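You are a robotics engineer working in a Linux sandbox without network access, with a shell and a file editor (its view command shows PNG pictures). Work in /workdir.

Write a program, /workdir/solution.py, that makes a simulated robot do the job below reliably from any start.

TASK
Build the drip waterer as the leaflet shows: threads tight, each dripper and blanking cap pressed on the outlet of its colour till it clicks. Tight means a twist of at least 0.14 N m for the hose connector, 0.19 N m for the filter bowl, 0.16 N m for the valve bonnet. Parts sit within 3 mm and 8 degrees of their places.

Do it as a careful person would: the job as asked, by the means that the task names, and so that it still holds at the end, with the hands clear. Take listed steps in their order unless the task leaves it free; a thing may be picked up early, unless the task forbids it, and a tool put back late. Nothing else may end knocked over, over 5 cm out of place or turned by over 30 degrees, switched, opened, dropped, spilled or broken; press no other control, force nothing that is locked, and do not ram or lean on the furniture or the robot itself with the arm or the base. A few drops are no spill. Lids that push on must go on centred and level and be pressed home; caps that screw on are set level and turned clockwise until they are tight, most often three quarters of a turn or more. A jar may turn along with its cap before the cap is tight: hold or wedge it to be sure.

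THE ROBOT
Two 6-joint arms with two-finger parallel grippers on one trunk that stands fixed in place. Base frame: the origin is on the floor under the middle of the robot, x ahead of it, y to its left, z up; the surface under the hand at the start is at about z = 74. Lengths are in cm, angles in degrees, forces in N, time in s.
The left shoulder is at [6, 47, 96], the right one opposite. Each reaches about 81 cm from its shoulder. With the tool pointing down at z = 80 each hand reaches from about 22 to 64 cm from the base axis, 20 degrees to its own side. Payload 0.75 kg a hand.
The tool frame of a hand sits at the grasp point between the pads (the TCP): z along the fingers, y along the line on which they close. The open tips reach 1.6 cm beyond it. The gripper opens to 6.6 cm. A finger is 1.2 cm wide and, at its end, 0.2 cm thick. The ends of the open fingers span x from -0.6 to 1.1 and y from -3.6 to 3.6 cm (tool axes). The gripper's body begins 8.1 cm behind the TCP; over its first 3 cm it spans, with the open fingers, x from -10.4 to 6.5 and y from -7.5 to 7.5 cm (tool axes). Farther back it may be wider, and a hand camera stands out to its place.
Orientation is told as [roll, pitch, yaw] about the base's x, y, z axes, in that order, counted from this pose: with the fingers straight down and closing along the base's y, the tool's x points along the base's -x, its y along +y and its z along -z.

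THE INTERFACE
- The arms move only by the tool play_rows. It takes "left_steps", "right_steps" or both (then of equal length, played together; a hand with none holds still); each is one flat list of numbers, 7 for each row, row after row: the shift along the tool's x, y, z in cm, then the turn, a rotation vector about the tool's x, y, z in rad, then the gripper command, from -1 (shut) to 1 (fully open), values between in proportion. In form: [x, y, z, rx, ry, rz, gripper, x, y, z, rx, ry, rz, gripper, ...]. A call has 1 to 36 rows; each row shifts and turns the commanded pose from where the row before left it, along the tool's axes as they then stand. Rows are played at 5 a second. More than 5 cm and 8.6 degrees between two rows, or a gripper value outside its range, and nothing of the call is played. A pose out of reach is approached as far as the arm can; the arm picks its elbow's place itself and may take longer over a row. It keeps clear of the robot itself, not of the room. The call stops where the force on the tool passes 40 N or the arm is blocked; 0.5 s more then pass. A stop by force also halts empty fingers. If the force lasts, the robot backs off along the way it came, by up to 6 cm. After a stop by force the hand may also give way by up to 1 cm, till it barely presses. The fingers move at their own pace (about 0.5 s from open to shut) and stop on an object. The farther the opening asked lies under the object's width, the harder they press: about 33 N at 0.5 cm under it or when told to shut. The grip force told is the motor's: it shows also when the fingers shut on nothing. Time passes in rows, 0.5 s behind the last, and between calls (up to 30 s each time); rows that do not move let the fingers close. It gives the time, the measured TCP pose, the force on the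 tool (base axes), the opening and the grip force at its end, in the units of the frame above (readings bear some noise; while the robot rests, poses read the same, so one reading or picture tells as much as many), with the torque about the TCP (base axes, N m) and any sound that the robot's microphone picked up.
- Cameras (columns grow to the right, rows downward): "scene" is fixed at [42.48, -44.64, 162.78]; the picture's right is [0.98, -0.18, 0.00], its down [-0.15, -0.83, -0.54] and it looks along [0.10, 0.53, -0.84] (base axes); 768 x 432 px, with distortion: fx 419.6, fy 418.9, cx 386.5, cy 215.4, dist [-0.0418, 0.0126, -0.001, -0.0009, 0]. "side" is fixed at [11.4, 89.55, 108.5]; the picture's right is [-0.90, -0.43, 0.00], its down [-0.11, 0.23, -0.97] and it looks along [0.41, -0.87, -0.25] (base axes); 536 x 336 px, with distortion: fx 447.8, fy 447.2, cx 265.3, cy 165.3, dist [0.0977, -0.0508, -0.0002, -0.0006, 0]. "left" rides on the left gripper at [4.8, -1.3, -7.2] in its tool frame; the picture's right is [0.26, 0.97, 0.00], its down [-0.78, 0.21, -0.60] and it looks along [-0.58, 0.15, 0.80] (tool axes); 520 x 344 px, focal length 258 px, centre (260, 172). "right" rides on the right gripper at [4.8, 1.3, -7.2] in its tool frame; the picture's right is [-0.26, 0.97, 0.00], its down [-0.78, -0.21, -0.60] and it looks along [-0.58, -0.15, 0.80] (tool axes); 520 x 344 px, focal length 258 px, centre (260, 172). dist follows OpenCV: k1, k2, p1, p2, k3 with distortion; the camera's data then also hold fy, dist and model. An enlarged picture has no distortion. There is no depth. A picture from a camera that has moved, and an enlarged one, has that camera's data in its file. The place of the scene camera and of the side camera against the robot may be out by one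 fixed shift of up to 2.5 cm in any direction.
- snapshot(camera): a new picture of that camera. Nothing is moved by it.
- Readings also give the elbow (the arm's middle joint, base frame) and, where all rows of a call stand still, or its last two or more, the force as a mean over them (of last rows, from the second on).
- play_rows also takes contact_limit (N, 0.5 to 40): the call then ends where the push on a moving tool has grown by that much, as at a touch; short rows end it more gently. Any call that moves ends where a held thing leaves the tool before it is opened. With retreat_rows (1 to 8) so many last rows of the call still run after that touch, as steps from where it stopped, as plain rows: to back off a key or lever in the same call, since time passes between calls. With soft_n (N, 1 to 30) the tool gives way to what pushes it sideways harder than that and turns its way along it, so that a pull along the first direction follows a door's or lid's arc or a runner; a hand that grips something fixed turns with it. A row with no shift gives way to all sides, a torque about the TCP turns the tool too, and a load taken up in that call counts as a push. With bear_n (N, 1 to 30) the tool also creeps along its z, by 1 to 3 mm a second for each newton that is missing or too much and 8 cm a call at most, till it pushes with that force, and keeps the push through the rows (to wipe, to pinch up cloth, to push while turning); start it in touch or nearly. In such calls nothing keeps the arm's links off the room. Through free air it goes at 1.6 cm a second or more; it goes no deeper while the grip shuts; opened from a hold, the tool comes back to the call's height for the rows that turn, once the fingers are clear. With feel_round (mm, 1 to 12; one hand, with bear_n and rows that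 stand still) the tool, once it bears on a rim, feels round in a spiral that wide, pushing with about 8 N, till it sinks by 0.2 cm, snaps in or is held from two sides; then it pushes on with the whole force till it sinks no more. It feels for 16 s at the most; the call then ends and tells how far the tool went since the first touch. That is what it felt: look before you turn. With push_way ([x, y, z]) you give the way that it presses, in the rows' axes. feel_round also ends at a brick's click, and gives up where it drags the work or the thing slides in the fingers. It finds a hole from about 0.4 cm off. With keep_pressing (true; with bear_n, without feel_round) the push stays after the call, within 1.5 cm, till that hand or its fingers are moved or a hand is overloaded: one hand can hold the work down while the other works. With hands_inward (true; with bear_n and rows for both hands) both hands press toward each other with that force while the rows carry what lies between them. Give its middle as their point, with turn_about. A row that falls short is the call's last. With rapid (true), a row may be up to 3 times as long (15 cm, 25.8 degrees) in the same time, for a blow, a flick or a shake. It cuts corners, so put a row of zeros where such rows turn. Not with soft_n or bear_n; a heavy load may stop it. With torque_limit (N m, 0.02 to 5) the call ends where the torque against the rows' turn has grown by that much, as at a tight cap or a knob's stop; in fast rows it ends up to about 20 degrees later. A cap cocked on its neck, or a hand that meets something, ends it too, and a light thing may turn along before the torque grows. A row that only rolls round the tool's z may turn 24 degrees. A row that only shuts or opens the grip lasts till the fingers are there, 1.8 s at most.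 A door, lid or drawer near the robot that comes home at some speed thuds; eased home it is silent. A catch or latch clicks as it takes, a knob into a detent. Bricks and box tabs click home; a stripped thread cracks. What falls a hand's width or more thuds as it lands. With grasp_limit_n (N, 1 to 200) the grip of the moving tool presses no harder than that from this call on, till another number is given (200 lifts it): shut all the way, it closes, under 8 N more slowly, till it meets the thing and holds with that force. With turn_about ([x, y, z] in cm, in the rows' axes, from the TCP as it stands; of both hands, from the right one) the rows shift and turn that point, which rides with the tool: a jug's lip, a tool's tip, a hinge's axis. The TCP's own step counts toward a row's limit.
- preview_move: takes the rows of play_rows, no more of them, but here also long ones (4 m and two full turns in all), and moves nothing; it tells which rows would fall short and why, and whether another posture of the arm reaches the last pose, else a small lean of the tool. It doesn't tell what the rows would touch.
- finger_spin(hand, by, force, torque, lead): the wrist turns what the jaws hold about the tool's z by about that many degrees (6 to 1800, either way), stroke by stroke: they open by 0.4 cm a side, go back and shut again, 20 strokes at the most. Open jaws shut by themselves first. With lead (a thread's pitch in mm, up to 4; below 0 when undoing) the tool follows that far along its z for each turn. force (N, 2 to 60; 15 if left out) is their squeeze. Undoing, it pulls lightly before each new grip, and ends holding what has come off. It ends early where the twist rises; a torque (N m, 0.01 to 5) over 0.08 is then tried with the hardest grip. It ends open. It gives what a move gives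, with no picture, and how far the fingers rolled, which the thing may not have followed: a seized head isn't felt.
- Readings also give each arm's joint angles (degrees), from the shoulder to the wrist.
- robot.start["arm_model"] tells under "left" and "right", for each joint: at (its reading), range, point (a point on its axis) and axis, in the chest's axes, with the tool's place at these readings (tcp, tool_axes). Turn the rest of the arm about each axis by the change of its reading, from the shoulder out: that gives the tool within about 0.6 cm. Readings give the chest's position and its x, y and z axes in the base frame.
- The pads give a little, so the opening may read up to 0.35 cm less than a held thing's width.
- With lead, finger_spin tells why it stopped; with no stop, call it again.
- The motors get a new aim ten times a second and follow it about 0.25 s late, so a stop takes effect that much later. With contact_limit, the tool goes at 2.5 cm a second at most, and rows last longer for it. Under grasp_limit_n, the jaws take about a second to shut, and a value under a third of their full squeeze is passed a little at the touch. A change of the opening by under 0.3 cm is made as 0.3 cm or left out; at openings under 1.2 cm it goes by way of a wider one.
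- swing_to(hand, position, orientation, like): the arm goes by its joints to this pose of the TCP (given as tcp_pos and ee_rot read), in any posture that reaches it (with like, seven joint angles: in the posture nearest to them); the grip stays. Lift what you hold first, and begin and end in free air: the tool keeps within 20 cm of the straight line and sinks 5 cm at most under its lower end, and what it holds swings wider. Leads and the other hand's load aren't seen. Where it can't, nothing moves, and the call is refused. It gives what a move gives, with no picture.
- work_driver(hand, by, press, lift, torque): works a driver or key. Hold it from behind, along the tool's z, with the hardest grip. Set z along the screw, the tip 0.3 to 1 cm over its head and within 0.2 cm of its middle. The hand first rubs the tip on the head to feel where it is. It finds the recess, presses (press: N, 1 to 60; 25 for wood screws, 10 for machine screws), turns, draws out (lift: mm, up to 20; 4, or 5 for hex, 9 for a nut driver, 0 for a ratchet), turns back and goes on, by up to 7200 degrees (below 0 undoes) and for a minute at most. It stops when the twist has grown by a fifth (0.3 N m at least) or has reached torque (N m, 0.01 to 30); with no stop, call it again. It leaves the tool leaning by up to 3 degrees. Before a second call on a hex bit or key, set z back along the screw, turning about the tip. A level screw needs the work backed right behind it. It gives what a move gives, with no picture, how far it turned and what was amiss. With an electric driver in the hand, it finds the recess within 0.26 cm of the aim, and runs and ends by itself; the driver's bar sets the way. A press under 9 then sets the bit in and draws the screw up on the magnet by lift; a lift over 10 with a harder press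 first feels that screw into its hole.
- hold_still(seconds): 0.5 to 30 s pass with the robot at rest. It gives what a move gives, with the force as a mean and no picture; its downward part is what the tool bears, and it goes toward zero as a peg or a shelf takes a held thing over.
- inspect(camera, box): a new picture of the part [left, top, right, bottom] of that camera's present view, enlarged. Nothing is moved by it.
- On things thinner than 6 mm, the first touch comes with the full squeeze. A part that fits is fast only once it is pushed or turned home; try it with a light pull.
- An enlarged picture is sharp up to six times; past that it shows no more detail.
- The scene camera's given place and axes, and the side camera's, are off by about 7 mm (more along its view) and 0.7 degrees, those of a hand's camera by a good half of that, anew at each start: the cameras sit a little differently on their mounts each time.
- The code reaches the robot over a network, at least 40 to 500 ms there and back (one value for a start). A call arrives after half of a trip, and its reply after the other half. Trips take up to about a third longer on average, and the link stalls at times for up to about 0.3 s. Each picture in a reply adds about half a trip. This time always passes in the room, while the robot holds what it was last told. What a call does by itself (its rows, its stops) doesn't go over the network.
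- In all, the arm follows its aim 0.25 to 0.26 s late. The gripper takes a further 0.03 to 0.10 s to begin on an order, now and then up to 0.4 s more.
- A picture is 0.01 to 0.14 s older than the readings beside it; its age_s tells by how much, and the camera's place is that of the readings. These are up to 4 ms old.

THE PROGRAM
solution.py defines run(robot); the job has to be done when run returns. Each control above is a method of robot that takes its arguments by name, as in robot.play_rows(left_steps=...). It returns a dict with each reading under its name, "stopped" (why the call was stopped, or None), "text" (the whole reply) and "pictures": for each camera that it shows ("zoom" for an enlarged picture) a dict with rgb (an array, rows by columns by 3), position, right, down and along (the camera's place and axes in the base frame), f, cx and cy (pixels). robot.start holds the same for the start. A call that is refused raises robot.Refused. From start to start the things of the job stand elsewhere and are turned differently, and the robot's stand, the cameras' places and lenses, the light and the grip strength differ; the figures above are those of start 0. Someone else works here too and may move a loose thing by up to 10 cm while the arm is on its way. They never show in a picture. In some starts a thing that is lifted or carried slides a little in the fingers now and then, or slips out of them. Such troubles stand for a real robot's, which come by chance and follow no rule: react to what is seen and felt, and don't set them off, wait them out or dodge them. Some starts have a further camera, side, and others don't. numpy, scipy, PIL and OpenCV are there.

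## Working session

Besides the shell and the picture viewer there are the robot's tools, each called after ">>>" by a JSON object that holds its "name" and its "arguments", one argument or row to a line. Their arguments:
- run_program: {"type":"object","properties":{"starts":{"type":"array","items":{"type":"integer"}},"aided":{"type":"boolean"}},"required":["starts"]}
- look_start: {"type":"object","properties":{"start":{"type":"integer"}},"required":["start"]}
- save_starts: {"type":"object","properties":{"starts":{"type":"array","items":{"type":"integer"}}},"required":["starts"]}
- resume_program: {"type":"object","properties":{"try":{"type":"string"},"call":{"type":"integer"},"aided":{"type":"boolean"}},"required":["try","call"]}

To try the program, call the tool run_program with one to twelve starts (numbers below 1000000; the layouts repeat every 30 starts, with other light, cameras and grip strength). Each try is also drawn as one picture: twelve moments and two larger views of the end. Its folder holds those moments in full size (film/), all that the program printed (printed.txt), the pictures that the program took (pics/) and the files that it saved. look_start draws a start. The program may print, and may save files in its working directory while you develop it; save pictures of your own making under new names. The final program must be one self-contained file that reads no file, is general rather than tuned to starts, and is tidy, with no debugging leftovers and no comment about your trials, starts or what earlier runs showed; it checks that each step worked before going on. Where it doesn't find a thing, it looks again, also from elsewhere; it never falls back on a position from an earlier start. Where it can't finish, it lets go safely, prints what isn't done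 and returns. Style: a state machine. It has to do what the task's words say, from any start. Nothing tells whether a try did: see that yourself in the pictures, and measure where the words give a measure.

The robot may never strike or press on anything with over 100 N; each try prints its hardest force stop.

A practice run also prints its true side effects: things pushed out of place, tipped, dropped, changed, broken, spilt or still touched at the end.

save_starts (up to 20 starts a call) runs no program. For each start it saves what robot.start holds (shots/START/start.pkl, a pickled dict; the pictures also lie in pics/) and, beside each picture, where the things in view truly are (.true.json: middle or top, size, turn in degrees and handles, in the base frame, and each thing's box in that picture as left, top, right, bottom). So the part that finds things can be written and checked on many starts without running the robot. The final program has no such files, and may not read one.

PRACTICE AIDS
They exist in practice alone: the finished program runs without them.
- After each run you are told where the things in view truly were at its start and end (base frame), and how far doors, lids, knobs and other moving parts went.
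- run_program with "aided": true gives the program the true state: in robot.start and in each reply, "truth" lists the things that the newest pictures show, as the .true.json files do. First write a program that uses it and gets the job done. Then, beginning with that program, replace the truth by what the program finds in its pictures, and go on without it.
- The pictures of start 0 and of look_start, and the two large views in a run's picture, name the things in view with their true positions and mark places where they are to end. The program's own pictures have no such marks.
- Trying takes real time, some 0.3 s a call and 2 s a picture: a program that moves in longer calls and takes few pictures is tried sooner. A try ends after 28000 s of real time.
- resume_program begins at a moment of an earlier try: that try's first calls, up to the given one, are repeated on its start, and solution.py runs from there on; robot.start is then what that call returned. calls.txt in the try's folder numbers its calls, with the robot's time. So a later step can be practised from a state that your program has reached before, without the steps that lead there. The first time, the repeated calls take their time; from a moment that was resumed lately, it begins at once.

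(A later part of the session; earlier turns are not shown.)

>>> {"name": "run_program", "arguments": {
  "starts": [1020,1021,1022,1023,1024,1025,1026,1027,1028,1029,1030,1031]
}}

```text
start 1020: the program ran to its end; ended at 1749 s after 1000 calls; force stops 0; side effects: none; picture: runs/045_start1020/film.png
truly, at the start (base frame, cm): drip manifold middle [60.4, 11.3, 77.5], turned -96.0 degrees; filter screen middle [62.0, 33.5, 76.6], turned -111.0 degrees; valve piston middle [45.7, 31.0, 75.7], turned -78.0 degrees; valve spring middle [50.6, 36.2, 75.0], turned -69.0 degrees; filter bowl middle [40.9, 45.9, 77.1], turned -83.0 degrees; valve bonnet middle [52.0, 49.8, 76.5], turned -107.0 degrees; hose connector middle [44.6, 23.3, 76.1], turned -101.0 degrees; blue dripper middle [63.8, -18.1, 75.5], turned -71.0 degrees; yellow dripper middle [51.2, -18.2, 75.5], turned -73.0 degrees; green dripper middle [55.8, -21.7, 75.5], turned -75.0 degrees; red dripper middle [42.8, -10.5, 75.5], turned -81.0 degrees; blanking cap middle [57.9, -16.1, 74.9], turned -102.0 degrees; blanking cap middle [61.0, -30.0, 74.9], turned -56.0 degrees
truly, at the end (base frame, cm): drip manifold middle [45.5, 9.1, 77.5], turned -85.0 degrees; filter screen middle [44.7, 17.1, 82.4], turned -144.0 degrees; valve piston middle [45.4, 10.3, 81.5], turned -108.0 degrees; valve spring middle [45.3, 10.3, 83.2], turned -101.0 degrees; filter bowl middle [44.7, 17.1, 82.9], turned -127.0 degrees; valve bonnet middle [45.4, 10.3, 82.4], turned -145.0 degrees; hose connector middle [44.1, 23.9, 82.0], turned -129.0 degrees; blue dripper middle [48.5, 4.4, 81.4], turned -35.0 degrees; yellow dripper middle [49.4, -4.8, 81.4], turned -60.0 degrees; green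 dripper middle [43.8, -0.7, 81.4], turned -22.0 degrees; red dripper middle [44.2, -5.2, 81.4], turned -80.0 degrees; blanking cap middle [43.3, 3.9, 80.7], turned -78.0 degrees; blanking cap middle [49.0, -0.2, 80.7], turned -7.0 degrees

start 1021: the program ran to its end; ended at 1645 s after 975 calls; force stops 0; side effects: none; picture: runs/045_start1021/film.png
truly, at the start (base frame, cm): drip manifold middle [53.2, 12.5, 77.5], turned -106.0 degrees; filter screen middle [60.9, 34.6, 76.6], turned -76.0 degrees; valve piston middle [70.0, 36.2, 75.7], turned -57.0 degrees; valve spring middle [55.8, 43.5, 75.0], turned -94.0 degrees; filter bowl middle [39.7, 48.7, 77.1], turned -71.0 degrees; valve bonnet middle [72.2, 49.7, 76.5], turned -107.0 degrees; hose connector middle [37.9, 29.4, 76.1], turned -77.0 degrees; blue dripper middle [62.4, -9.5, 75.5], turned -127.0 degrees; yellow dripper middle [53.9, -9.7, 75.5], turned -115.0 degrees; green dripper middle [64.0, -28.8, 75.5], turned -102.0 degrees; red dripper middle [48.3, -14.6, 75.5], turned -57.0 degrees; blanking cap middle [52.6, -15.7, 74.9], turned -101.0 degrees; blanking cap middle [50.9, -22.4, 74.9], turned -69.0 degrees
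truly, at the end (base frame, cm): drip manifold middle [44.9, 10.3, 77.5], turned -100.0 degrees; filter screen middle [46.3, 18.1, 82.4], turned -16.0 degrees; valve piston middle [45.1, 11.5, 81.5], turned -78.0 degrees; valve spring middle [45.0, 11.4, 83.2], turned -131.0 degrees; filter bowl middle [46.3, 18.2, 82.9], turned -118.0 degrees; valve bonnet middle [45.1, 11.5, 82.4], turned 172.0 degrees; hose connector middle [47.5, 24.8, 82.0], turned -95.0 degrees; blue dripper middle [46.5, 4.9, 81.4], turned -109.0 degrees; yellow dripper middle [44.9, -4.1, 81.4], turned -105.0 degrees; green dripper middle [40.6, 1.3, 81.4], turned -46.0 degrees; red dripper middle [39.8, -3.2, 81.4], turned -22.0 degrees; blanking cap middle [41.4, 5.8, 80.7], turned -80.0 degrees; blanking cap middle [45.7, 0.4, 80.7], turned -47.0 degrees

start 1022: the program ran to its end; ended at 1827 s after 942 calls; force stops 0; side effects: none; picture: runs/045_start1022/film.png
truly, at the start (base frame, cm): drip manifold middle [51.2, 9.6, 77.5], turned -89.0 degrees; filter screen middle [37.4, 35.7, 76.6], turned -84.0 degrees; valve piston middle [67.4, 31.6, 75.7], turned -56.0 degrees; valve spring middle [54.5, 41.6, 75.0], turned -55.0 degrees; filter bowl middle [52.9, 49.8, 77.1], turned -105.0 degrees; valve bonnet middle [65.1, 51.5, 76.5], turned -92.0 degrees; hose connector middle [46.9, 36.9, 76.1], turned -118.0 degrees; blue dripper middle [59.4, -22.1, 75.5], turned -108.0 degrees; yellow dripper middle [48.2, -13.4, 75.5], turned -118.0 degrees; green dripper middle [47.6, -28.2, 75.5], turned -120.0 degrees; red dripper middle [41.5, -11.4, 75.5], turned -67.0 degrees; blanking cap middle [55.8, -17.4, 74.9], turned -102.0 degrees; blanking cap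 middle [55.2, -31.1, 74.9], turned -73.0 degrees
truly, at the end (base frame, cm): drip manifold middle [43.0, 10.1, 77.5], turned -78.0 degrees; filter screen middle [41.4, 17.9, 82.4], turned -98.0 degrees; valve piston middle [42.8, 11.3, 81.5], turned -56.0 degrees; valve spring middle [42.8, 11.3, 83.2], turned -101.0 degrees; filter bowl middle [41.4, 18.0, 82.9], turned -150.0 degrees; valve bonnet middle [42.8, 11.3, 82.4], turned -148.0 degrees; hose connector middle [40.0, 24.6, 82.0], turned -170.0 degrees; blue dripper middle [46.6, 5.8, 81.4], turned -77.0 degrees; yellow dripper middle [48.5, -3.2, 81.4], turned -111.0 degrees; green dripper middle [42.5, 0.2, 81.4], turned -92.0 degrees; red dripper middle [43.4, -4.3, 81.4], turned -113.0 degrees; blanking cap middle [41.5, 4.7, 80.7], turned -77.0 degrees; blanking cap middle [47.6, 1.3, 80.7], turned -22.0 degrees

start 1023: the program ran to its end; ended at 1925 s after 1104 calls; force stops 0; side effects: none; picture: runs/045_start1023/film.png
truly, at the start (base frame, cm): drip manifold middle [56.7, 12.3, 77.5], turned -96.0 degrees; filter screen middle [40.2, 42.4, 76.6], turned -118.0 degrees; valve piston middle [68.0, 37.3, 75.7], turned -112.0 degrees; valve spring middle [48.8, 44.8, 75.0], turned -68.0 degrees; filter bowl middle [44.8, 51.8, 77.1], turned -88.0 degrees; valve bonnet middle [67.0, 54.0, 76.5], turned -77.0 degrees; hose connector middle [40.5, 31.0, 76.1], turned -114.0 degrees; blue dripper middle [54.8, -9.5, 75.5], turned -103.0 degrees; yellow dripper middle [58.9, -19.8, 75.5], turned -92.0 degrees; green dripper middle [45.6, -24.3, 75.5], turned -78.0 degrees; red dripper middle [41.9, -9.9, 75.5], turned -88.0 degrees; blanking cap middle [51.9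, -18.1, 74.9], turned -70.0 degrees; blanking cap middle [62.7, -29.8, 74.9], turned -106.0 degrees
truly, at the end (base frame, cm): drip manifold middle [44.0, 9.6, 77.5], turned -87.0 degrees; filter screen middle [43.5, 17.5, 82.4], turned -145.0 degrees; valve piston middle [43.9, 10.8, 81.5], turned -124.0 degrees; valve spring middle [43.9, 10.8, 83.2], turned -109.0 degrees; filter bowl middle [43.5, 17.6, 82.9], turned -124.0 degrees; valve bonnet middle [43.9, 10.8, 82.4], turned -138.0 degrees; hose connector middle [43.1, 24.4, 82.0], turned -151.0 degrees; blue dripper middle [46.8, 4.8, 81.4], turned -119.0 degrees; yellow dripper middle [47.3, -4.4, 81.4], turned -42.0 degrees; green dripper middle [41.9, -0.1, 81.4], turned -54.0 degrees; red dripper middle [42.1, -4.7, 81.4], turned -81.0 degrees; blanking cap middle [41.6, 4.5, 80.7], turned -46.0 degrees; blanking cap middle [47.1, 0.2, 80.7], turned -54.0 degrees

start 1024: the program ran to its end; ended at 1437 s after 976 calls; force stops 0; side effects: none; picture: runs/045_start1024/film.png
truly, at the start (base frame, cm): drip manifold middle [59.9, 9.1, 77.5], turned -74.0 degrees; filter screen middle [62.4, 46.7, 76.6], turned -93.0 degrees; valve piston middle [56.1, 38.1, 75.7], turned -85.0 degrees; valve spring middle [46.0, 38.5, 75.0], turned -56.0 degrees; filter bowl middle [41.8, 47.8, 77.1], turned -120.0 degrees; valve bonnet middle [55.8, 53.3, 76.5], turned -102.0 degrees; hose connector middle [56.4, 32.2, 76.1], turned -80.0 degrees; blue dripper middle [50.7, -19.0, 75.5], turned -91.0 degrees; yellow dripper middle [41.2, -16.7, 75.5], turned -83.0 degrees; green dripper middle [49.7, -29.5, 75.5], turned -108.0 degrees; red dripper middle [45.6, -11.6, 75.5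], turned -89.0 degrees; blanking cap middle [50.6, -14.4, 74.9], turned -102.0 degrees; blanking cap middle [67.0, -28.0, 74.9], turned -95.0 degrees
truly, at the end (base frame, cm): drip manifold middle [43.9, 6.5, 77.5], turned -62.0 degrees; filter screen middle [40.2, 13.5, 82.4], turned -136.0 degrees; valve piston middle [43.3, 7.6, 81.5], turned -71.0 degrees; valve spring middle [43.2, 7.6, 83.2], turned -88.0 degrees; filter bowl middle [40.1, 13.6, 82.9], turned -178.0 degrees; valve bonnet middle [43.3, 7.6, 82.4], turned -153.0 degrees; hose connector middle [36.9, 19.6, 82.0], turned -138.0 degrees; blue dripper middle [48.5, 3.3, 81.4], turned -83.0 degrees; yellow dripper middle [52.8, -4.8, 81.4], turned -80.0 degrees; green dripper middle [46.1, -3.2, 81.4], turned -81.0 degrees; red dripper middle [48.2, -7.3, 81.4], turned -94.0 degrees; blanking cap middle [43.9, 0.9, 80.7], turned -137.0 degrees; blanking cap middle [50.7, -0.8, 80.7], turned -45.0 degrees

start 1025: the program ran to its end; ended at 1943 s after 1189 calls; force stops 0; side effects: none; picture: runs/045_start1025/film.png
truly, at the start (base frame, cm): drip manifold middle [55.1, 17.4, 77.5], turned -101.0 degrees; filter screen middle [48.9, 54.0, 76.6], turned -68.0 degrees; valve piston middle [55.4, 45.4, 75.7], turned -60.0 degrees; valve spring middle [55.8, 39.5, 75.0], turned -98.0 degrees; filter bowl middle [52.1, 63.6, 77.1], turned -115.0 degrees; valve bonnet middle [60.9, 60.9, 76.5], turned -122.0 degrees; hose connector middle [45.2, 46.5, 76.1], turned -122.0 degrees; blue dripper middle [64.7, -4.8, 75.5], turned -109.0 degrees; yellow dripper middle [38.6, 0.7, 75.5], turned -102.0 degrees; green dripper middle [62.4, -23.6, 75.5], turned -63.0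 degrees; red dripper middle [36.7, -6.0, 75.5], turned -91.0 degrees; blanking cap middle [49.8, -3.7, 74.9], turned -76.0 degrees; blanking cap middle [55.6, -20.7, 74.9], turned -110.0 degrees
truly, at the end (base frame, cm): drip manifold middle [46.0, 8.5, 77.5], turned -91.0 degrees; filter screen middle [46.1, 16.4, 82.4], turned -113.0 degrees; valve piston middle [46.0, 9.7, 81.5], turned -107.0 degrees; valve spring middle [46.0, 9.6, 83.2], turned -130.0 degrees; filter bowl middle [46.1, 16.5, 82.9], turned -161.0 degrees; valve bonnet middle [46.0, 9.7, 82.4], turned 97.0 degrees; hose connector middle [46.2, 23.3, 82.0], turned 175.0 degrees; blue dripper middle [48.5, 3.5, 81.4], turned -76.0 degrees; yellow dripper middle [48.4, -5.7, 81.4], turned -118.0 degrees; green dripper middle [43.2, -1.0, 81.4], turned -16.0 degrees; red dripper middle [43.2, -5.6, 81.4], turned -59.0 degrees; blanking cap middle [48.4, -1.1, 80.7], turned -72.0 degrees; blanking cap middle [43.3, 3.6, 80.7], turned -84.0 degrees

start 1026: the program ran to its end; ended at 1686 s after 1015 calls; force stops 0; side effects: none; picture: runs/045_start1026/film.png
truly, at the start (base frame, cm): drip manifold middle [54.8, 10.4, 77.5], turned -86.0 degrees; filter screen middle [46.6, 32.1, 76.6], turned -102.0 degrees; valve piston middle [59.2, 34.4, 75.7], turned -91.0 degrees; valve spring middle [53.7, 37.3, 75.0], turned -83.0 degrees; filter bowl middle [42.7, 45.9, 77.1], turned -111.0 degrees; valve bonnet middle [62.6, 43.1, 76.5], turned -83.0 degrees; hose connector middle [40.8, 24.7, 76.1], turned -61.0 degrees; blue dripper middle [58.6, -26.0, 75.5], turned -122.0 degrees; yellow dripper middle [41.6, -14.1, 75.5], turned -73.0 degrees; green dripper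 middle [50.6, -33.0, 75.5], turned -65.0 degrees; red dripper middle [53.2, -17.7, 75.5], turned -81.0 degrees; blanking cap middle [60.1, -12.1, 74.9], turned -113.0 degrees; blanking cap middle [60.7, -18.7, 74.9], turned -58.0 degrees
truly, at the end (base frame, cm): drip manifold middle [45.3, 7.4, 77.5], turned -78.0 degrees; filter screen middle [43.7, 15.2, 82.4], turned -115.0 degrees; valve piston middle [45.1, 8.5, 81.5], turned -51.0 degrees; valve spring middle [45.0, 8.5, 83.2], turned -109.0 degrees; filter bowl middle [43.7, 15.2, 82.9], turned -137.0 degrees; valve bonnet middle [45.1, 8.5, 82.4], turned -144.0 degrees; hose connector middle [42.3, 21.9, 82.0], turned -64.0 degrees; blue dripper middle [48.9, 3.0, 81.4], turned -92.0 degrees; yellow dripper middle [50.7, -6.0, 81.4], turned -71.0 degrees; green dripper middle [44.7, -2.6, 81.4], turned -33.0 degrees; red dripper middle [45.6, -7.1, 81.4], turned -65.0 degrees; blanking cap middle [49.8, -1.5, 80.7], turned -101.0 degrees; blanking cap middle [43.8, 1.9, 80.7], turned -8.0 degrees

start 1027: the program ran to its end; ended at 1737 s after 1091 calls; force stops 0; side effects: none; picture: runs/045_start1027/film.png
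truly, at the start (base frame, cm): drip manifold middle [59.4, 11.0, 77.5], turned -85.0 degrees; filter screen middle [47.9, 38.2, 76.6], turned -81.0 degrees; valve piston middle [69.2, 33.4, 75.7], turned -81.0 degrees; valve spring middle [62.6, 41.4, 75.0], turned -111.0 degrees; filter bowl middle [38.8, 49.5, 77.1], turned -53.0 degrees; valve bonnet middle [46.1, 53.9, 76.5], turned -65.0 degrees; hose connector middle [57.8, 32.7, 76.1], turned -87.0 degrees; blue dripper middle [71.7, -16.3, 75.5], turned -59.0 degrees; yellow dripper middle [41.4, -8.7, 75.5], turned -74.0 degrees; green dripper middle [61.8, -26.9, 75.5], turned -92.0 degrees; red dripper middle [62.3, -20.0, 75.5], turned -111.0 degrees; blanking cap middle [49.5, -14.1, 74.9], turned -74.0 degrees; blanking cap middle [52.7, -23.4, 74.9], turned -122.0 degrees
truly, at the end (base frame, cm): drip manifold middle [43.8, 7.3, 77.5], turned -72.0 degrees; filter screen middle [41.3, 14.8, 82.4], turned -110.0 degrees; valve piston middle [43.5, 8.5, 81.5], turned -153.0 degrees; valve spring middle [43.5, 8.5, 83.2], turned -154.0 degrees; filter bowl middle [41.3, 14.9, 82.9], turned -91.0 degrees; valve bonnet middle [43.4, 8.4, 82.4], turned -115.0 degrees; hose connector middle [39.2, 21.4, 82.0], turned -126.0 degrees; blue dripper middle [47.8, 3.3, 81.4], turned 16.0 degrees; yellow dripper middle [50.7, -5.4, 81.4], turned -79.0 degrees; green dripper middle [44.3, -2.6, 81.4], turned -52.0 degrees; red dripper middle [45.7, -7.0, 81.4], turned -74.0 degrees; blanking cap middle [49.2, -1.0, 80.7], turned -55.0 degrees; blanking cap middle [42.9, 1.7, 80.7], turned -90.0 degrees

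start 1028: the program ran to its end; ended at 1452 s after 976 calls; force stops 0; side effects: none; picture: runs/045_start1028/film.png
truly, at the start (base frame, cm): drip manifold middle [56.4, 9.0, 77.5], turned -88.0 degrees; filter screen middle [63.2, 46.2, 76.6], turned -56.0 degrees; valve piston middle [54.9, 35.6, 75.7], turned -73.0 degrees; valve spring middle [45.7, 37.4, 75.0], turned -96.0 degrees; filter bowl middle [37.8, 50.1, 77.1], turned -92.0 degrees; valve bonnet middle [54.7, 53.9, 76.5], turned -115.0 degrees; hose connector middle [43.4, 30.5, 76.1], turned -119.0 degrees; blue dripper middle [44.1, -21.9, 75.5], turned -84.0 degrees; yellow dripper middle [39.2, -4.8, 75.5], turned -104.0 degrees; green dripper middle [52.0, -28.1, 75.5], turned -78.0 degrees; red dripper middle [61.9, -24.9, 75.5], turned -71.0 degrees; blanking cap middle [62.3, -14.7, 74.9], turned -109.0 degrees; blanking cap middle [57.4, -25.6, 74.9], turned -77.0 degrees
truly, at the end (base frame, cm): drip manifold middle [44.5, 7.6, 77.5], turned -71.0 degrees; filter screen middle [41.9, 15.2, 82.4], turned -94.0 degrees; valve piston middle [44.1, 8.7, 81.5], turned -100.0 degrees; valve spring middle [44.1, 8.7, 83.2], turned -118.0 degrees; filter bowl middle [41.9, 15.2, 82.9], turned -135.0 degrees; valve bonnet middle [44.1, 8.8, 82.4], turned -169.0 degrees; hose connector middle [39.7, 21.7, 82.0], turned -152.0 degrees; blue dripper middle [48.5, 3.7, 81.4], turned -53.0 degrees; yellow dripper middle [51.5, -5.0, 81.4], turned -94.0 degrees; green dripper middle [45.1, -2.3, 81.4], turned -50.0 degrees; red dripper middle [46.5, -6.7, 81.4], turned -29.0 degrees; blanking cap middle [50.0, -0.6, 80.7], turned -88.0 degrees; blanking cap middle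 [43.6, 2.1, 80.7], turned -46.0 degrees

start 1029: the program ran to its end; ended at 1646 s after 1006 calls; force stops 0; side effects: none; picture: runs/045_start1029/film.png
truly, at the start (base frame, cm): drip manifold middle [51.3, 7.7, 77.5], turned -111.0 degrees; filter screen middle [48.8, 31.0, 76.6], turned -80.0 degrees; valve piston middle [58.5, 29.2, 75.7], turned -64.0 degrees; valve spring middle [54.8, 34.6, 75.0], turned -84.0 degrees; filter bowl middle [53.1, 50.0, 77.1], turned -111.0 degrees; valve bonnet middle [66.2, 42.4, 76.5], turned -99.0 degrees; hose connector middle [63.5, 31.5, 76.1], turned -82.0 degrees; blue dripper middle [62.1, -23.6, 75.5], turned -94.0 degrees; yellow dripper middle [40.0, -14.9, 75.5], turned -67.0 degrees; green dripper middle [52.2, -17.4, 75.5], turned -126.0 degrees; red dripper middle [42.1, -20.8, 75.5], turned -99.0 degrees; blanking cap middle [59.7, -19.5, 74.9], turned -84.0 degrees; blanking cap middle [57.6, -35.7, 74.9], turned -106.0 degrees
truly, at the end (base frame, cm): drip manifold middle [46.6, 9.0, 77.5], turned -106.0 degrees; filter screen middle [48.8, 16.7, 82.4], turned -90.0 degrees; valve piston middle [46.9, 10.2, 81.5], turned -86.0 degrees; valve spring middle [46.8, 10.2, 83.2], turned -109.0 degrees; filter bowl middle [48.8, 16.7, 82.9], turned -138.0 degrees; valve bonnet middle [47.0, 10.1, 82.4], turned -124.0 degrees; hose connector middle [50.6, 23.2, 82.0], turned -122.0 degrees; blue dripper middle [47.8, 3.5, 81.4], turned -19.0 degrees; yellow dripper middle [45.4, -5.4, 81.4], turned -63.0 degrees; green dripper middle [41.6, 0.4, 81.4], turned -105.0 degrees; red dripper middle [40.3, -4.0, 81.4], turned -83.0 degrees; blanking cap middle [42.8, 4.9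, 80.7], turned -47.0 degrees; blanking cap middle [46.6, -1.0, 80.7], turned -69.0 degrees

start 1030: the program ran to its end; ended at 1769 s after 991 calls; force stops 0; side effects: none; picture: runs/045_start1030/film.png
truly, at the start (base frame, cm): drip manifold middle [57.0, 9.7, 77.5], turned -102.0 degrees; filter screen middle [51.1, 41.0, 76.6], turned -79.0 degrees; valve piston middle [55.4, 35.1, 75.7], turned -60.0 degrees; valve spring middle [49.9, 30.8, 75.0], turned -95.0 degrees; filter bowl middle [42.5, 54.3, 77.1], turned -124.0 degrees; valve bonnet middle [56.1, 54.7, 76.5], turned -55.0 degrees; hose connector middle [44.3, 32.7, 76.1], turned -57.0 degrees; blue dripper middle [62.6, -12.9, 75.5], turned -100.0 degrees; yellow dripper middle [45.5, -11.9, 75.5], turned -64.0 degrees; green dripper middle [44.4, -24.3, 75.5], turned -85.0 degrees; red dripper middle [50.4, -22.0, 75.5], turned -77.0 degrees; blanking cap middle [55.3, -16.2, 74.9], turned -72.0 degrees; blanking cap middle [54.8, -35.7, 74.9], turned -56.0 degrees
truly, at the end (base frame, cm): drip manifold middle [45.9, 9.5, 77.5], turned -89.0 degrees; filter screen middle [45.7, 17.4, 82.4], turned -113.0 degrees; valve piston middle [45.8, 10.7, 81.5], turned -118.0 degrees; valve spring middle [45.8, 10.7, 83.2], turned -110.0 degrees; filter bowl middle [45.8, 17.5, 82.9], turned -175.0 degrees; valve bonnet middle [45.9, 10.7, 82.4], turned -111.0 degrees; hose connector middle [45.7, 24.3, 82.0], turned -110.0 degrees; blue dripper middle [48.5, 4.5, 81.4], turned -76.0 degrees; yellow dripper middle [48.6, -4.7, 81.4], turned -81.0 degrees; green dripper middle [43.4, -0.2, 81.4], turned -62.0 degrees; red dripper middle [43.4, -4.8, 81.4], turned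 -56.0 degrees; blanking cap middle [48.6, -0.1, 80.7], turned -55.0 degrees; blanking cap middle [43.3, 4.4, 80.7], turned -15.0 degrees

start 1031: the program ran to its end; ended at 1518 s after 924 calls; force stops 0; side effects: none; picture: runs/045_start1031/film.png
truly, at the start (base frame, cm): drip manifold middle [58.0, 6.8, 77.5], turned -65.0 degrees; filter screen middle [63.2, 32.9, 76.6], turned -110.0 degrees; valve piston middle [56.2, 29.9, 75.7], turned -120.0 degrees; valve spring middle [51.3, 44.9, 75.0], turned -96.0 degrees; filter bowl middle [47.0, 51.4, 77.1], turned -69.0 degrees; valve bonnet middle [56.6, 53.6, 76.5], turned -81.0 degrees; hose connector middle [39.5, 33.1, 76.1], turned -94.0 degrees; blue dripper middle [66.1, -25.1, 75.5], turned -84.0 degrees; yellow dripper middle [47.1, -16.2, 75.5], turned -81.0 degrees; green dripper middle [61.0, -19.2, 75.5], turned -88.0 degrees; red dripper middle [59.0, -26.0, 75.5], turned -88.0 degrees; blanking cap middle [51.9, -16.3, 74.9], turned -52.0 degrees; blanking cap middle [54.1, -27.5, 74.9], turned -85.0 degrees
truly, at the end (base frame, cm): drip manifold middle [45.1, 6.7, 77.5], turned -56.0 degrees; filter screen middle [40.6, 13.3, 82.4], turned -150.0 degrees; valve piston middle [44.5, 7.6, 81.5], turned -146.0 degrees; valve spring middle [44.4, 7.6, 83.2], turned -139.0 degrees; filter bowl middle [40.7, 13.3, 82.9], turned -110.0 degrees; valve bonnet middle [44.4, 7.7, 82.4], turned -141.0 degrees; hose connector middle [36.9, 19.0, 82.0], turned -129.0 degrees; blue dripper middle [50.0, 4.0, 81.4], turned -48.0 degrees; yellow dripper middle [55.2, -3.7, 81.4], turned -72.0 degrees; green dripper middle [48.3, -2.8, 81.4], turned -35.0 degrees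; red dripper middle [50.8, -6.6, 81.4], turned -45.0 degrees; blanking cap middle [45.7, 1.1, 80.7], turned -31.0 degrees; blanking cap middle [52.6, 0.1, 80.7], turned -61.0 degrees
```

```bash
cd /workdir && cat src/*.py | diff -q - solution.py && echo same && wc -l solution.py && ls runs | tail -14 && grep -nE "open\(|pickle|truth|imwrite|np\.save|np\.load" solution.py | head
```

```text
same
2349 solution.py
044_start305
044_start307
045_start1020
045_start1021
045_start1022
045_start1023
045_start1024
045_start1025
045_start1026
045_start1027
045_start1028
045_start1029
045_start1030
045_start1031
2291:    def reopen(self):
```

View /workdir/runs/045_start1031/film.png

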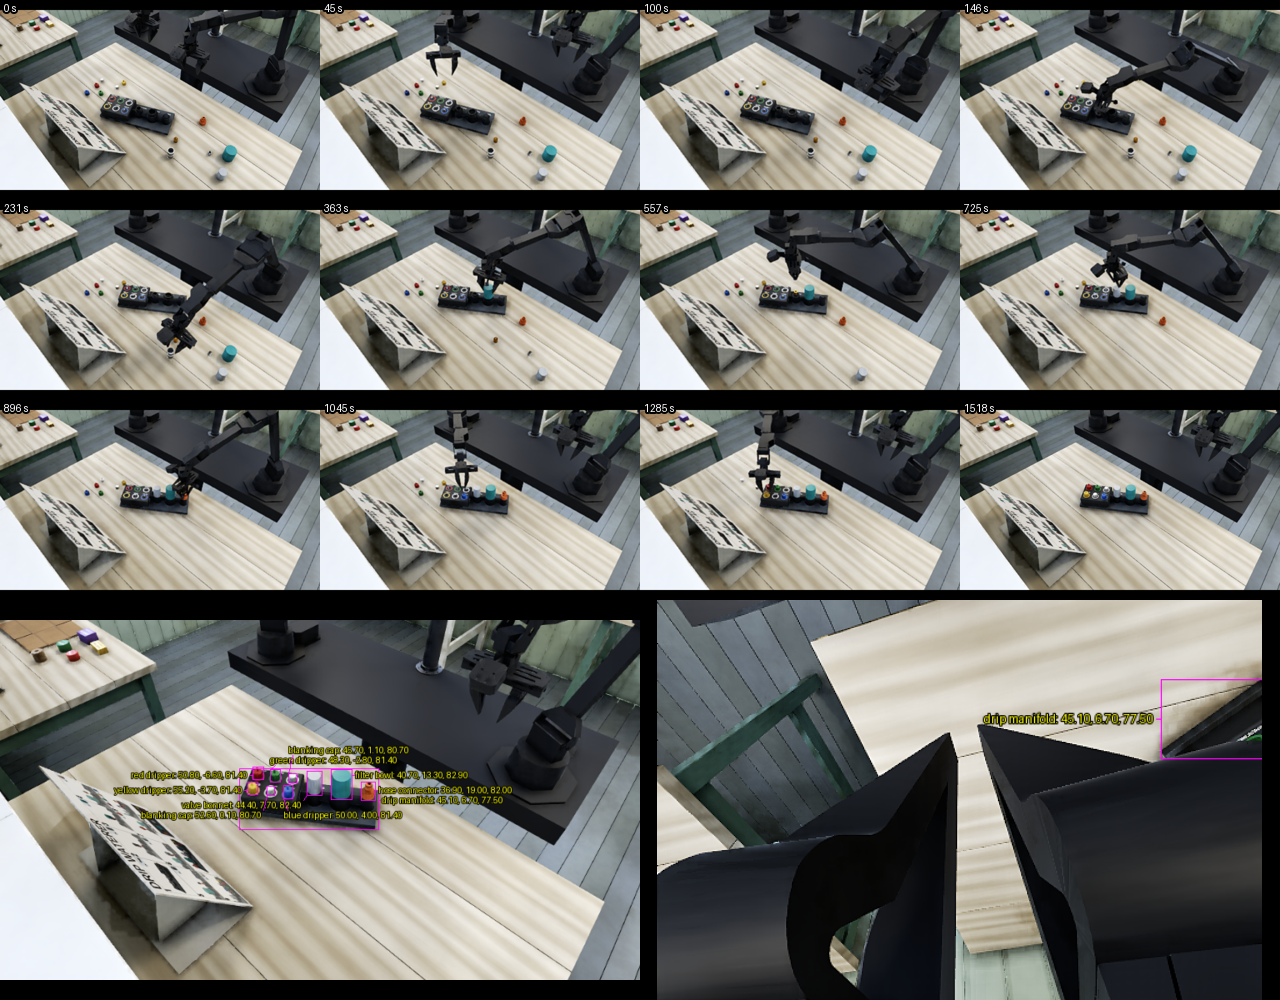

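>>> {"name": "run_program", "arguments": {
  "starts": [1032,1033,1034,1035,1036,1037,1038,1039,1040]
}}

```text
start 1032: the program ran to its end; ended at 1639 s after 969 calls; force stops 0; side effects: none; picture: runs/046_start1032/film.png
truly, at the start (base frame, cm): drip manifold middle [52.3, 8.5, 77.5], turned -80.0 degrees; filter screen middle [44.2, 40.4, 76.6], turned -91.0 degrees; valve piston middle [60.8, 38.7, 75.7], turned -105.0 degrees; valve spring middle [54.7, 41.7, 75.0], turned -122.0 degrees; filter bowl middle [47.0, 50.1, 77.1], turned -51.0 degrees; valve bonnet middle [64.5, 49.2, 76.5], turned -120.0 degrees; hose connector middle [56.8, 33.1, 76.1], turned -75.0 degrees; blue dripper middle [58.5, -21.9, 75.5], turned -90.0 degrees; yellow dripper middle [37.5, -11.5, 75.5], turned -110.0 degrees; green dripper middle [44.1, -22.2, 75.5], turned -122.0 degrees; red dripper middle [53.6, -21.0, 75.5], turned -105.0 degrees; blanking cap middle [58.5, -13.0, 74.9], turned -111.0 degrees; blanking cap middle [68.7, -28.6, 74.9], turned -91.0 degrees
truly, at the end (base frame, cm): drip manifold middle [44.5, 7.0, 77.5], turned -73.0 degrees; filter screen middle [42.1, 14.6, 82.4], turned -121.0 degrees; valve piston middle [44.2, 8.1, 81.5], turned -61.0 degrees; valve spring middle [44.2, 8.2, 83.2], turned -164.0 degrees; filter bowl middle [42.1, 14.6, 82.9], turned -95.0 degrees; valve bonnet middle [44.1, 8.1, 82.4], turned -165.0 degrees; hose connector middle [40.1, 21.1, 82.0], turned -120.0 degrees; blue dripper middle [48.4, 3.0, 81.4], turned -34.0 degrees; yellow dripper middle [51.1, -5.8, 81.4], turned -117.0 degrees; green dripper middle [44.8, -2.9, 81.4], turned -108.0 degrees; red dripper middle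 [46.2, -7.3, 81.4], turned -91.0 degrees; blanking cap middle [43.5, 1.4, 80.7], turned -80.0 degrees; blanking cap middle [49.8, -1.4, 80.7], turned -72.0 degrees

start 1033: the program ran to its end; ended at 1980 s after 1159 calls; force stops 0; side effects: none; picture: runs/046_start1033/film.png
truly, at the start (base frame, cm): drip manifold middle [54.6, 17.1, 77.5], turned -85.0 degrees; filter screen middle [51.0, 52.5, 76.6], turned -62.0 degrees; valve piston middle [67.2, 43.9, 75.7], turned -102.0 degrees; valve spring middle [63.2, 44.7, 75.0], turned -85.0 degrees; filter bowl middle [43.4, 53.4, 77.1], turned -126.0 degrees; valve bonnet middle [64.2, 52.2, 76.5], turned -66.0 degrees; hose connector middle [53.2, 43.1, 76.1], turned -83.0 degrees; blue dripper middle [59.3, -16.0, 75.5], turned -77.0 degrees; yellow dripper middle [39.2, 0.3, 75.5], turned -106.0 degrees; green dripper middle [40.3, -12.0, 75.5], turned -62.0 degrees; red dripper middle [46.3, -4.0, 75.5], turned -84.0 degrees; blanking cap middle [53.7, -4.1, 74.9], turned -57.0 degrees; blanking cap middle [53.3, -23.1, 74.9], turned -57.0 degrees
truly, at the end (base frame, cm): drip manifold middle [43.4, 8.9, 77.5], turned -75.0 degrees; filter screen middle [41.2, 16.6, 82.4], turned -104.0 degrees; valve piston middle [43.0, 10.0, 81.5], turned -89.0 degrees; valve spring middle [43.0, 10.0, 83.2], turned -124.0 degrees; filter bowl middle [41.3, 16.6, 82.9], turned -164.0 degrees; valve bonnet middle [43.1, 10.0, 82.4], turned -123.0 degrees; hose connector middle [39.5, 23.1, 82.0], turned -118.0 degrees; blue dripper middle [47.2, 4.7, 81.4], turned -53.0 degrees; yellow dripper middle [49.6, -4.2, 81.4], turned -120.0 degrees; green dripper middle [43.4, -1.1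, 81.4], turned -56.0 degrees; red dripper middle [44.6, -5.5, 81.4], turned -88.0 degrees; blanking cap middle [48.4, 0.3, 80.7], turned -53.0 degrees; blanking cap middle [42.2, 3.3, 80.7], turned -29.0 degrees

start 1034: the program ran to its end; ended at 1662 s after 1101 calls; force stops 0; side effects: none; picture: runs/046_start1034/film.png
truly, at the start (base frame, cm): drip manifold middle [60.2, 9.1, 77.5], turned -88.0 degrees; filter screen middle [45.5, 42.8, 76.6], turned -117.0 degrees; valve piston middle [54.5, 32.9, 75.7], turned -56.0 degrees; valve spring middle [50.9, 43.1, 75.0], turned -72.0 degrees; filter bowl middle [47.5, 51.5, 77.1], turned -76.0 degrees; valve bonnet middle [63.8, 41.8, 76.5], turned -69.0 degrees; hose connector middle [39.8, 32.7, 76.1], turned -129.0 degrees; blue dripper middle [63.4, -21.4, 75.5], turned -118.0 degrees; yellow dripper middle [40.5, -4.6, 75.5], turned -72.0 degrees; green dripper middle [50.2, -17.5, 75.5], turned -88.0 degrees; red dripper middle [52.3, -26.7, 75.5], turned -63.0 degrees; blanking cap middle [45.8, -10.8, 74.9], turned -66.0 degrees; blanking cap middle [52.1, -21.9, 74.9], turned -111.0 degrees
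truly, at the end (base frame, cm): drip manifold middle [44.3, 6.9, 77.5], turned -76.0 degrees; filter screen middle [42.3, 14.6, 82.4], turned -150.0 degrees; valve piston middle [44.0, 8.1, 81.5], turned -84.0 degrees; valve spring middle [44.0, 8.1, 83.2], turned -114.0 degrees; filter bowl middle [42.4, 14.6, 82.9], turned -120.0 degrees; valve bonnet middle [44.0, 8.0, 82.4], turned -119.0 degrees; hose connector middle [40.7, 21.2, 82.0], turned -161.0 degrees; blue dripper middle [48.1, 2.7, 81.4], turned -73.0 degrees; yellow dripper middle [50.3, -6.2, 81.4], turned -84.0 degrees; green dripper middle [44.2, -3.1, 81.4], turned -118.0 degrees; red dripper middle [45.3, -7.5, 81.4], turned -59.0 degrees; blanking cap middle [49.2, -1.8, 80.7], turned -62.0 degrees; blanking cap middle [43.0, 1.4, 80.7], turned -85.0 degrees

start 1035: the program ran to its end; ended at 1475 s after 945 calls; force stops 0; side effects: none; picture: runs/046_start1035/film.png
truly, at the start (base frame, cm): drip manifold middle [51.7, 8.0, 77.5], turned -71.0 degrees; filter screen middle [53.2, 32.0, 76.6], turned -104.0 degrees; valve piston middle [59.1, 37.7, 75.7], turned -93.0 degrees; valve spring middle [63.2, 41.0, 75.0], turned -66.0 degrees; filter bowl middle [41.8, 49.7, 77.1], turned -125.0 degrees; valve bonnet middle [66.4, 47.7, 76.5], turned -73.0 degrees; hose connector middle [49.3, 37.4, 76.1], turned -115.0 degrees; blue dripper middle [61.9, -16.9, 75.5], turned -81.0 degrees; yellow dripper middle [52.0, -18.5, 75.5], turned -93.0 degrees; green dripper middle [52.6, -29.7, 75.5], turned -101.0 degrees; red dripper middle [57.6, -27.3, 75.5], turned -94.0 degrees; blanking cap middle [56.6, -15.1, 74.9], turned -88.0 degrees; blanking cap middle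 [48.0, -22.5, 74.9], turned -74.0 degrees
truly, at the end (base frame, cm): drip manifold middle [44.4, 5.6, 77.5], turned -64.0 degrees; filter screen middle [40.9, 12.7, 82.4], turned -127.0 degrees; valve piston middle [43.8, 6.6, 81.5], turned -138.0 degrees; valve spring middle [43.8, 6.7, 83.2], turned -113.0 degrees; filter bowl middle [40.9, 12.8, 82.9], turned -171.0 degrees; valve bonnet middle [43.9, 6.7, 82.4], turned -114.0 degrees; hose connector middle [38.0, 18.9, 82.0], turned -157.0 degrees; blue dripper middle [48.9, 2.2, 81.4], turned -51.0 degrees; yellow dripper middle [52.9, -6.1, 81.4], turned -83.0 degrees; green dripper middle [46.2, -4.2, 81.4], turned -75.0 degrees; red dripper middle [48.2, -8.3, 81.4], turned -64.0 degrees; blanking cap middle [44.2, 0.0, 80.7], turned -74.0 degrees; blanking cap middle [50.9, -1.9, 80.7], turned -60.0 degrees

start 1036: the program ran to its end; ended at 1573 s after 1015 calls; force stops 0; side effects: none; picture: runs/046_start1036/film.png
truly, at the start (base frame, cm): drip manifold middle [52.5, 12.0, 77.5], turned -92.0 degrees; filter screen middle [39.1, 32.2, 76.6], turned -59.0 degrees; valve piston middle [65.4, 34.6, 75.7], turned -55.0 degrees; valve spring middle [56.2, 43.9, 75.0], turned -52.0 degrees; filter bowl middle [43.4, 38.3, 77.1], turned -82.0 degrees; valve bonnet middle [47.7, 50.5, 76.5], turned -122.0 degrees; hose connector middle [57.1, 36.7, 76.1], turned -94.0 degrees; blue dripper middle [50.5, -10.4, 75.5], turned -89.0 degrees; yellow dripper middle [37.5, -7.3, 75.5], turned -118.0 degrees; green dripper middle [40.1, -18.1, 75.5], turned -61.0 degrees; red dripper middle [59.4, -10.7, 75.5], turned -78.0 degrees; blanking cap middle [56.8, -18.1, 74.9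], turned -59.0 degrees; blanking cap middle [59.9, -24.8, 74.9], turned -104.0 degrees
truly, at the end (base frame, cm): drip manifold middle [42.0, 10.8, 77.5], turned -84.0 degrees; filter screen middle [41.2, 18.7, 82.4], turned -117.0 degrees; valve piston middle [41.9, 12.0, 81.5], turned -21.0 degrees; valve spring middle [41.9, 12.0, 83.2], turned -91.0 degrees; filter bowl middle [41.2, 18.8, 82.9], turned -104.0 degrees; valve bonnet middle [41.9, 12.0, 82.4], turned -164.0 degrees; hose connector middle [40.5, 25.6, 82.0], turned -123.0 degrees; blue dripper middle [45.1, 6.1, 81.4], turned -73.0 degrees; yellow dripper middle [46.0, -3.0, 81.4], turned -121.0 degrees; green dripper middle [40.4, 1.0, 81.4], turned -46.0 degrees; red dripper middle [40.8, -3.6, 81.4], turned -56.0 degrees; blanking cap middle [39.9, 5.6, 80.7], turned -33.0 degrees; blanking cap middle [45.6, 1.5, 80.7], turned -54.0 degrees

start 1037: the program ran to its end; ended at 1556 s after 1009 calls; force stops 0; side effects: none; picture: runs/046_start1037/film.png
truly, at the start (base frame, cm): drip manifold middle [56.7, 9.6, 77.5], turned -98.0 degrees; filter screen middle [41.5, 40.7, 76.6], turned -101.0 degrees; valve piston middle [63.8, 38.2, 75.7], turned -125.0 degrees; valve spring middle [53.3, 39.7, 75.0], turned -115.0 degrees; filter bowl middle [41.6, 52.0, 77.1], turned -104.0 degrees; valve bonnet middle [49.8, 50.8, 76.5], turned -111.0 degrees; hose connector middle [41.0, 25.7, 76.1], turned -92.0 degrees; blue dripper middle [62.9, -12.8, 75.5], turned -78.0 degrees; yellow dripper middle [52.0, -17.6, 75.5], turned -128.0 degrees; green dripper middle [60.2, -24.9, 75.5], turned -91.0 degrees; red dripper middle [39.1, -11.5, 75.5], turned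 -93.0 degrees; blanking cap middle [46.3, -16.0, 74.9], turned -113.0 degrees; blanking cap middle [69.3, -18.1, 74.9], turned -85.0 degrees
truly, at the end (base frame, cm): drip manifold middle [43.0, 10.3, 77.5], turned -85.0 degrees; filter screen middle [42.2, 18.3, 82.4], turned -129.0 degrees; valve piston middle [42.9, 11.5, 81.5], turned -80.0 degrees; valve spring middle [43.0, 11.5, 83.2], turned -153.0 degrees; filter bowl middle [42.3, 18.3, 82.9], turned -141.0 degrees; valve bonnet middle [42.9, 11.5, 82.4], turned -174.0 degrees; hose connector middle [41.6, 25.0, 82.0], turned -114.0 degrees; blue dripper middle [46.1, 5.6, 81.4], turned -49.0 degrees; yellow dripper middle [47.0, -3.6, 81.4], turned -116.0 degrees; green dripper middle [41.4, 0.5, 81.4], turned -38.0 degrees; red dripper middle [41.8, -4.1, 81.4], turned -99.0 degrees; blanking cap middle [40.9, 5.1, 80.7], turned -92.0 degrees; blanking cap middle [46.5, 1.0, 80.7], turned -93.0 degrees

start 1038: the program ran to its end; ended at 1627 s after 1072 calls; force stops 0; side effects: none; picture: runs/046_start1038/film.png
truly, at the start (base frame, cm): drip manifold middle [60.8, 17.0, 77.5], turned -66.0 degrees; filter screen middle [56.8, 57.4, 76.6], turned -88.0 degrees; valve piston middle [57.8, 38.8, 75.7], turned -62.0 degrees; valve spring middle [49.3, 44.3, 75.0], turned -58.0 degrees; filter bowl middle [38.5, 61.6, 77.1], turned -54.0 degrees; valve bonnet middle [67.7, 57.4, 76.5], turned -95.0 degrees; hose connector middle [54.9, 44.1, 76.1], turned -98.0 degrees; blue dripper middle [63.5, -10.0, 75.5], turned -63.0 degrees; yellow dripper middle [38.1, 4.8, 75.5], turned -82.0 degrees; green dripper middle [40.7, -9.4, 75.5], turned -122.0 degrees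; red dripper middle [51.3, -14.5, 75.5], turned -98.0 degrees; blanking cap middle [56.1, -5.4, 74.9], turned -70.0 degrees; blanking cap middle [55.1, -22.7, 74.9], turned -65.0 degrees
truly, at the end (base frame, cm): drip manifold middle [45.2, 5.6, 77.5], turned -56.0 degrees; filter screen middle [40.7, 12.2, 82.4], turned -146.0 degrees; valve piston middle [44.5, 6.6, 81.5], turned -34.0 degrees; valve spring middle [44.6, 6.5, 83.2], turned -118.0 degrees; filter bowl middle [40.7, 12.2, 82.9], turned -133.0 degrees; valve bonnet middle [44.5, 6.6, 82.4], turned -154.0 degrees; hose connector middle [36.8, 17.8, 82.0], turned -152.0 degrees; blue dripper middle [50.1, 2.9, 81.4], turned -64.0 degrees; yellow dripper middle [55.3, -4.7, 81.4], turned -99.0 degrees; green dripper middle [48.4, -3.8, 81.4], turned -124.0 degrees; red dripper middle [51.0, -7.6, 81.4], turned -95.0 degrees; blanking cap middle [45.8, 0.0, 80.7], turned -57.0 degrees; blanking cap middle [52.7, -0.9, 80.7], turned -49.0 degrees

start 1039: the program ran to its end; ended at 1530 s after 959 calls; force stops 0; side effects: none; picture: runs/046_start1039/film.png
truly, at the start (base frame, cm): drip manifold middle [51.7, 12.9, 77.5], turned -79.0 degrees; filter screen middle [37.3, 38.6, 76.6], turned -60.0 degrees; valve piston middle [69.4, 32.3, 75.7], turned -63.0 degrees; valve spring middle [49.7, 34.1, 75.0], turned -116.0 degrees; filter bowl middle [52.2, 52.1, 77.1], turned -128.0 degrees; valve bonnet middle [68.6, 40.0, 76.5], turned -80.0 degrees; hose connector middle [45.0, 35.2, 76.1], turned -101.0 degrees; blue dripper middle [45.9, -16.7, 75.5], turned -85.0 degrees; yellow dripper middle [40.6, -13.2, 75.5], turned -94.0 degrees; green dripper middle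 [59.2, -21.8, 75.5], turned -98.0 degrees; red dripper middle [49.1, -27.8, 75.5], turned -124.0 degrees; blanking cap middle [60.7, -9.7, 74.9], turned -116.0 degrees; blanking cap middle [54.8, -35.3, 74.9], turned -104.0 degrees
truly, at the end (base frame, cm): drip manifold middle [43.2, 8.9, 77.5], turned -72.0 degrees; filter screen middle [40.7, 16.4, 82.4], turned -85.0 degrees; valve piston middle [42.9, 10.0, 81.5], turned -54.0 degrees; valve spring middle [43.0, 10.0, 83.2], turned -146.0 degrees; filter bowl middle [40.8, 16.5, 82.9], turned -169.0 degrees; valve bonnet middle [42.9, 10.0, 82.4], turned -127.0 degrees; hose connector middle [38.7, 23.0, 82.0], turned -141.0 degrees; blue dripper middle [47.2, 4.9, 81.4], turned -82.0 degrees; yellow dripper middle [50.0, -3.8, 81.4], turned -94.0 degrees; green dripper middle [43.7, -1.0, 81.4], turned -52.0 degrees; red dripper middle [45.1, -5.4, 81.4], turned -90.0 degrees; blanking cap middle [48.6, 0.5, 80.7], turned -113.0 degrees; blanking cap middle [42.3, 3.3, 80.7], turned -61.0 degrees

start 1040: the program ran to its end; ended at 1450 s after 956 calls; force stops 0; side effects: none; picture: runs/046_start1040/film.png
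truly, at the start (base frame, cm): drip manifold middle [58.4, 6.4, 77.5], turned -100.0 degrees; filter screen middle [50.5, 34.8, 76.6], turned -79.0 degrees; valve piston middle [59.0, 29.1, 75.7], turned -81.0 degrees; valve spring middle [61.4, 41.6, 75.0], turned -59.0 degrees; filter bowl middle [42.1, 39.7, 77.1], turned -76.0 degrees; valve bonnet middle [63.8, 46.7, 76.5], turned -68.0 degrees; hose connector middle [42.2, 29.6, 76.1], turned -117.0 degrees; blue dripper middle [65.7, -22.8, 75.5], turned -121.0 degrees; yellow dripper middle [37.4, -12.1, 75.5], turned -61.0 degrees; green dripper middle [41.3, -18.0, 75.5], turned -123.0 degrees; red dripper middle [60.7, -25.9, 75.5], turned -72.0 degrees; blanking cap middle [59.8, -15.9, 74.9], turned -102.0 degrees; blanking cap middle [71.2, -27.9, 74.9], turned -61.0 degrees
truly, at the end (base frame, cm): drip manifold middle [45.3, 7.4, 77.5], turned -83.0 degrees; filter screen middle [44.3, 15.3, 82.4], turned -100.0 degrees; valve piston middle [45.2, 8.5, 81.5], turned -62.0 degrees; valve spring middle [45.2, 8.6, 83.2], turned -92.0 degrees; filter bowl middle [44.3, 15.4, 82.9], turned -100.0 degrees; valve bonnet middle [45.2, 8.6, 82.4], turned -118.0 degrees; hose connector middle [43.5, 22.1, 82.0], turned -160.0 degrees; blue dripper middle [48.5, 2.8, 81.4], turned -74.0 degrees; yellow dripper middle [49.6, -6.4, 81.4], turned -63.0 degrees; green dripper middle [43.9, -2.4, 81.4], turned -114.0 degrees; red dripper middle [44.5, -7.0, 81.4], turned -27.0 degrees; blanking cap middle [43.3, 2.1, 80.7], turned -58.0 degrees; blanking cap middle [49.1, -1.8, 80.7], turned -53.0 degrees
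```

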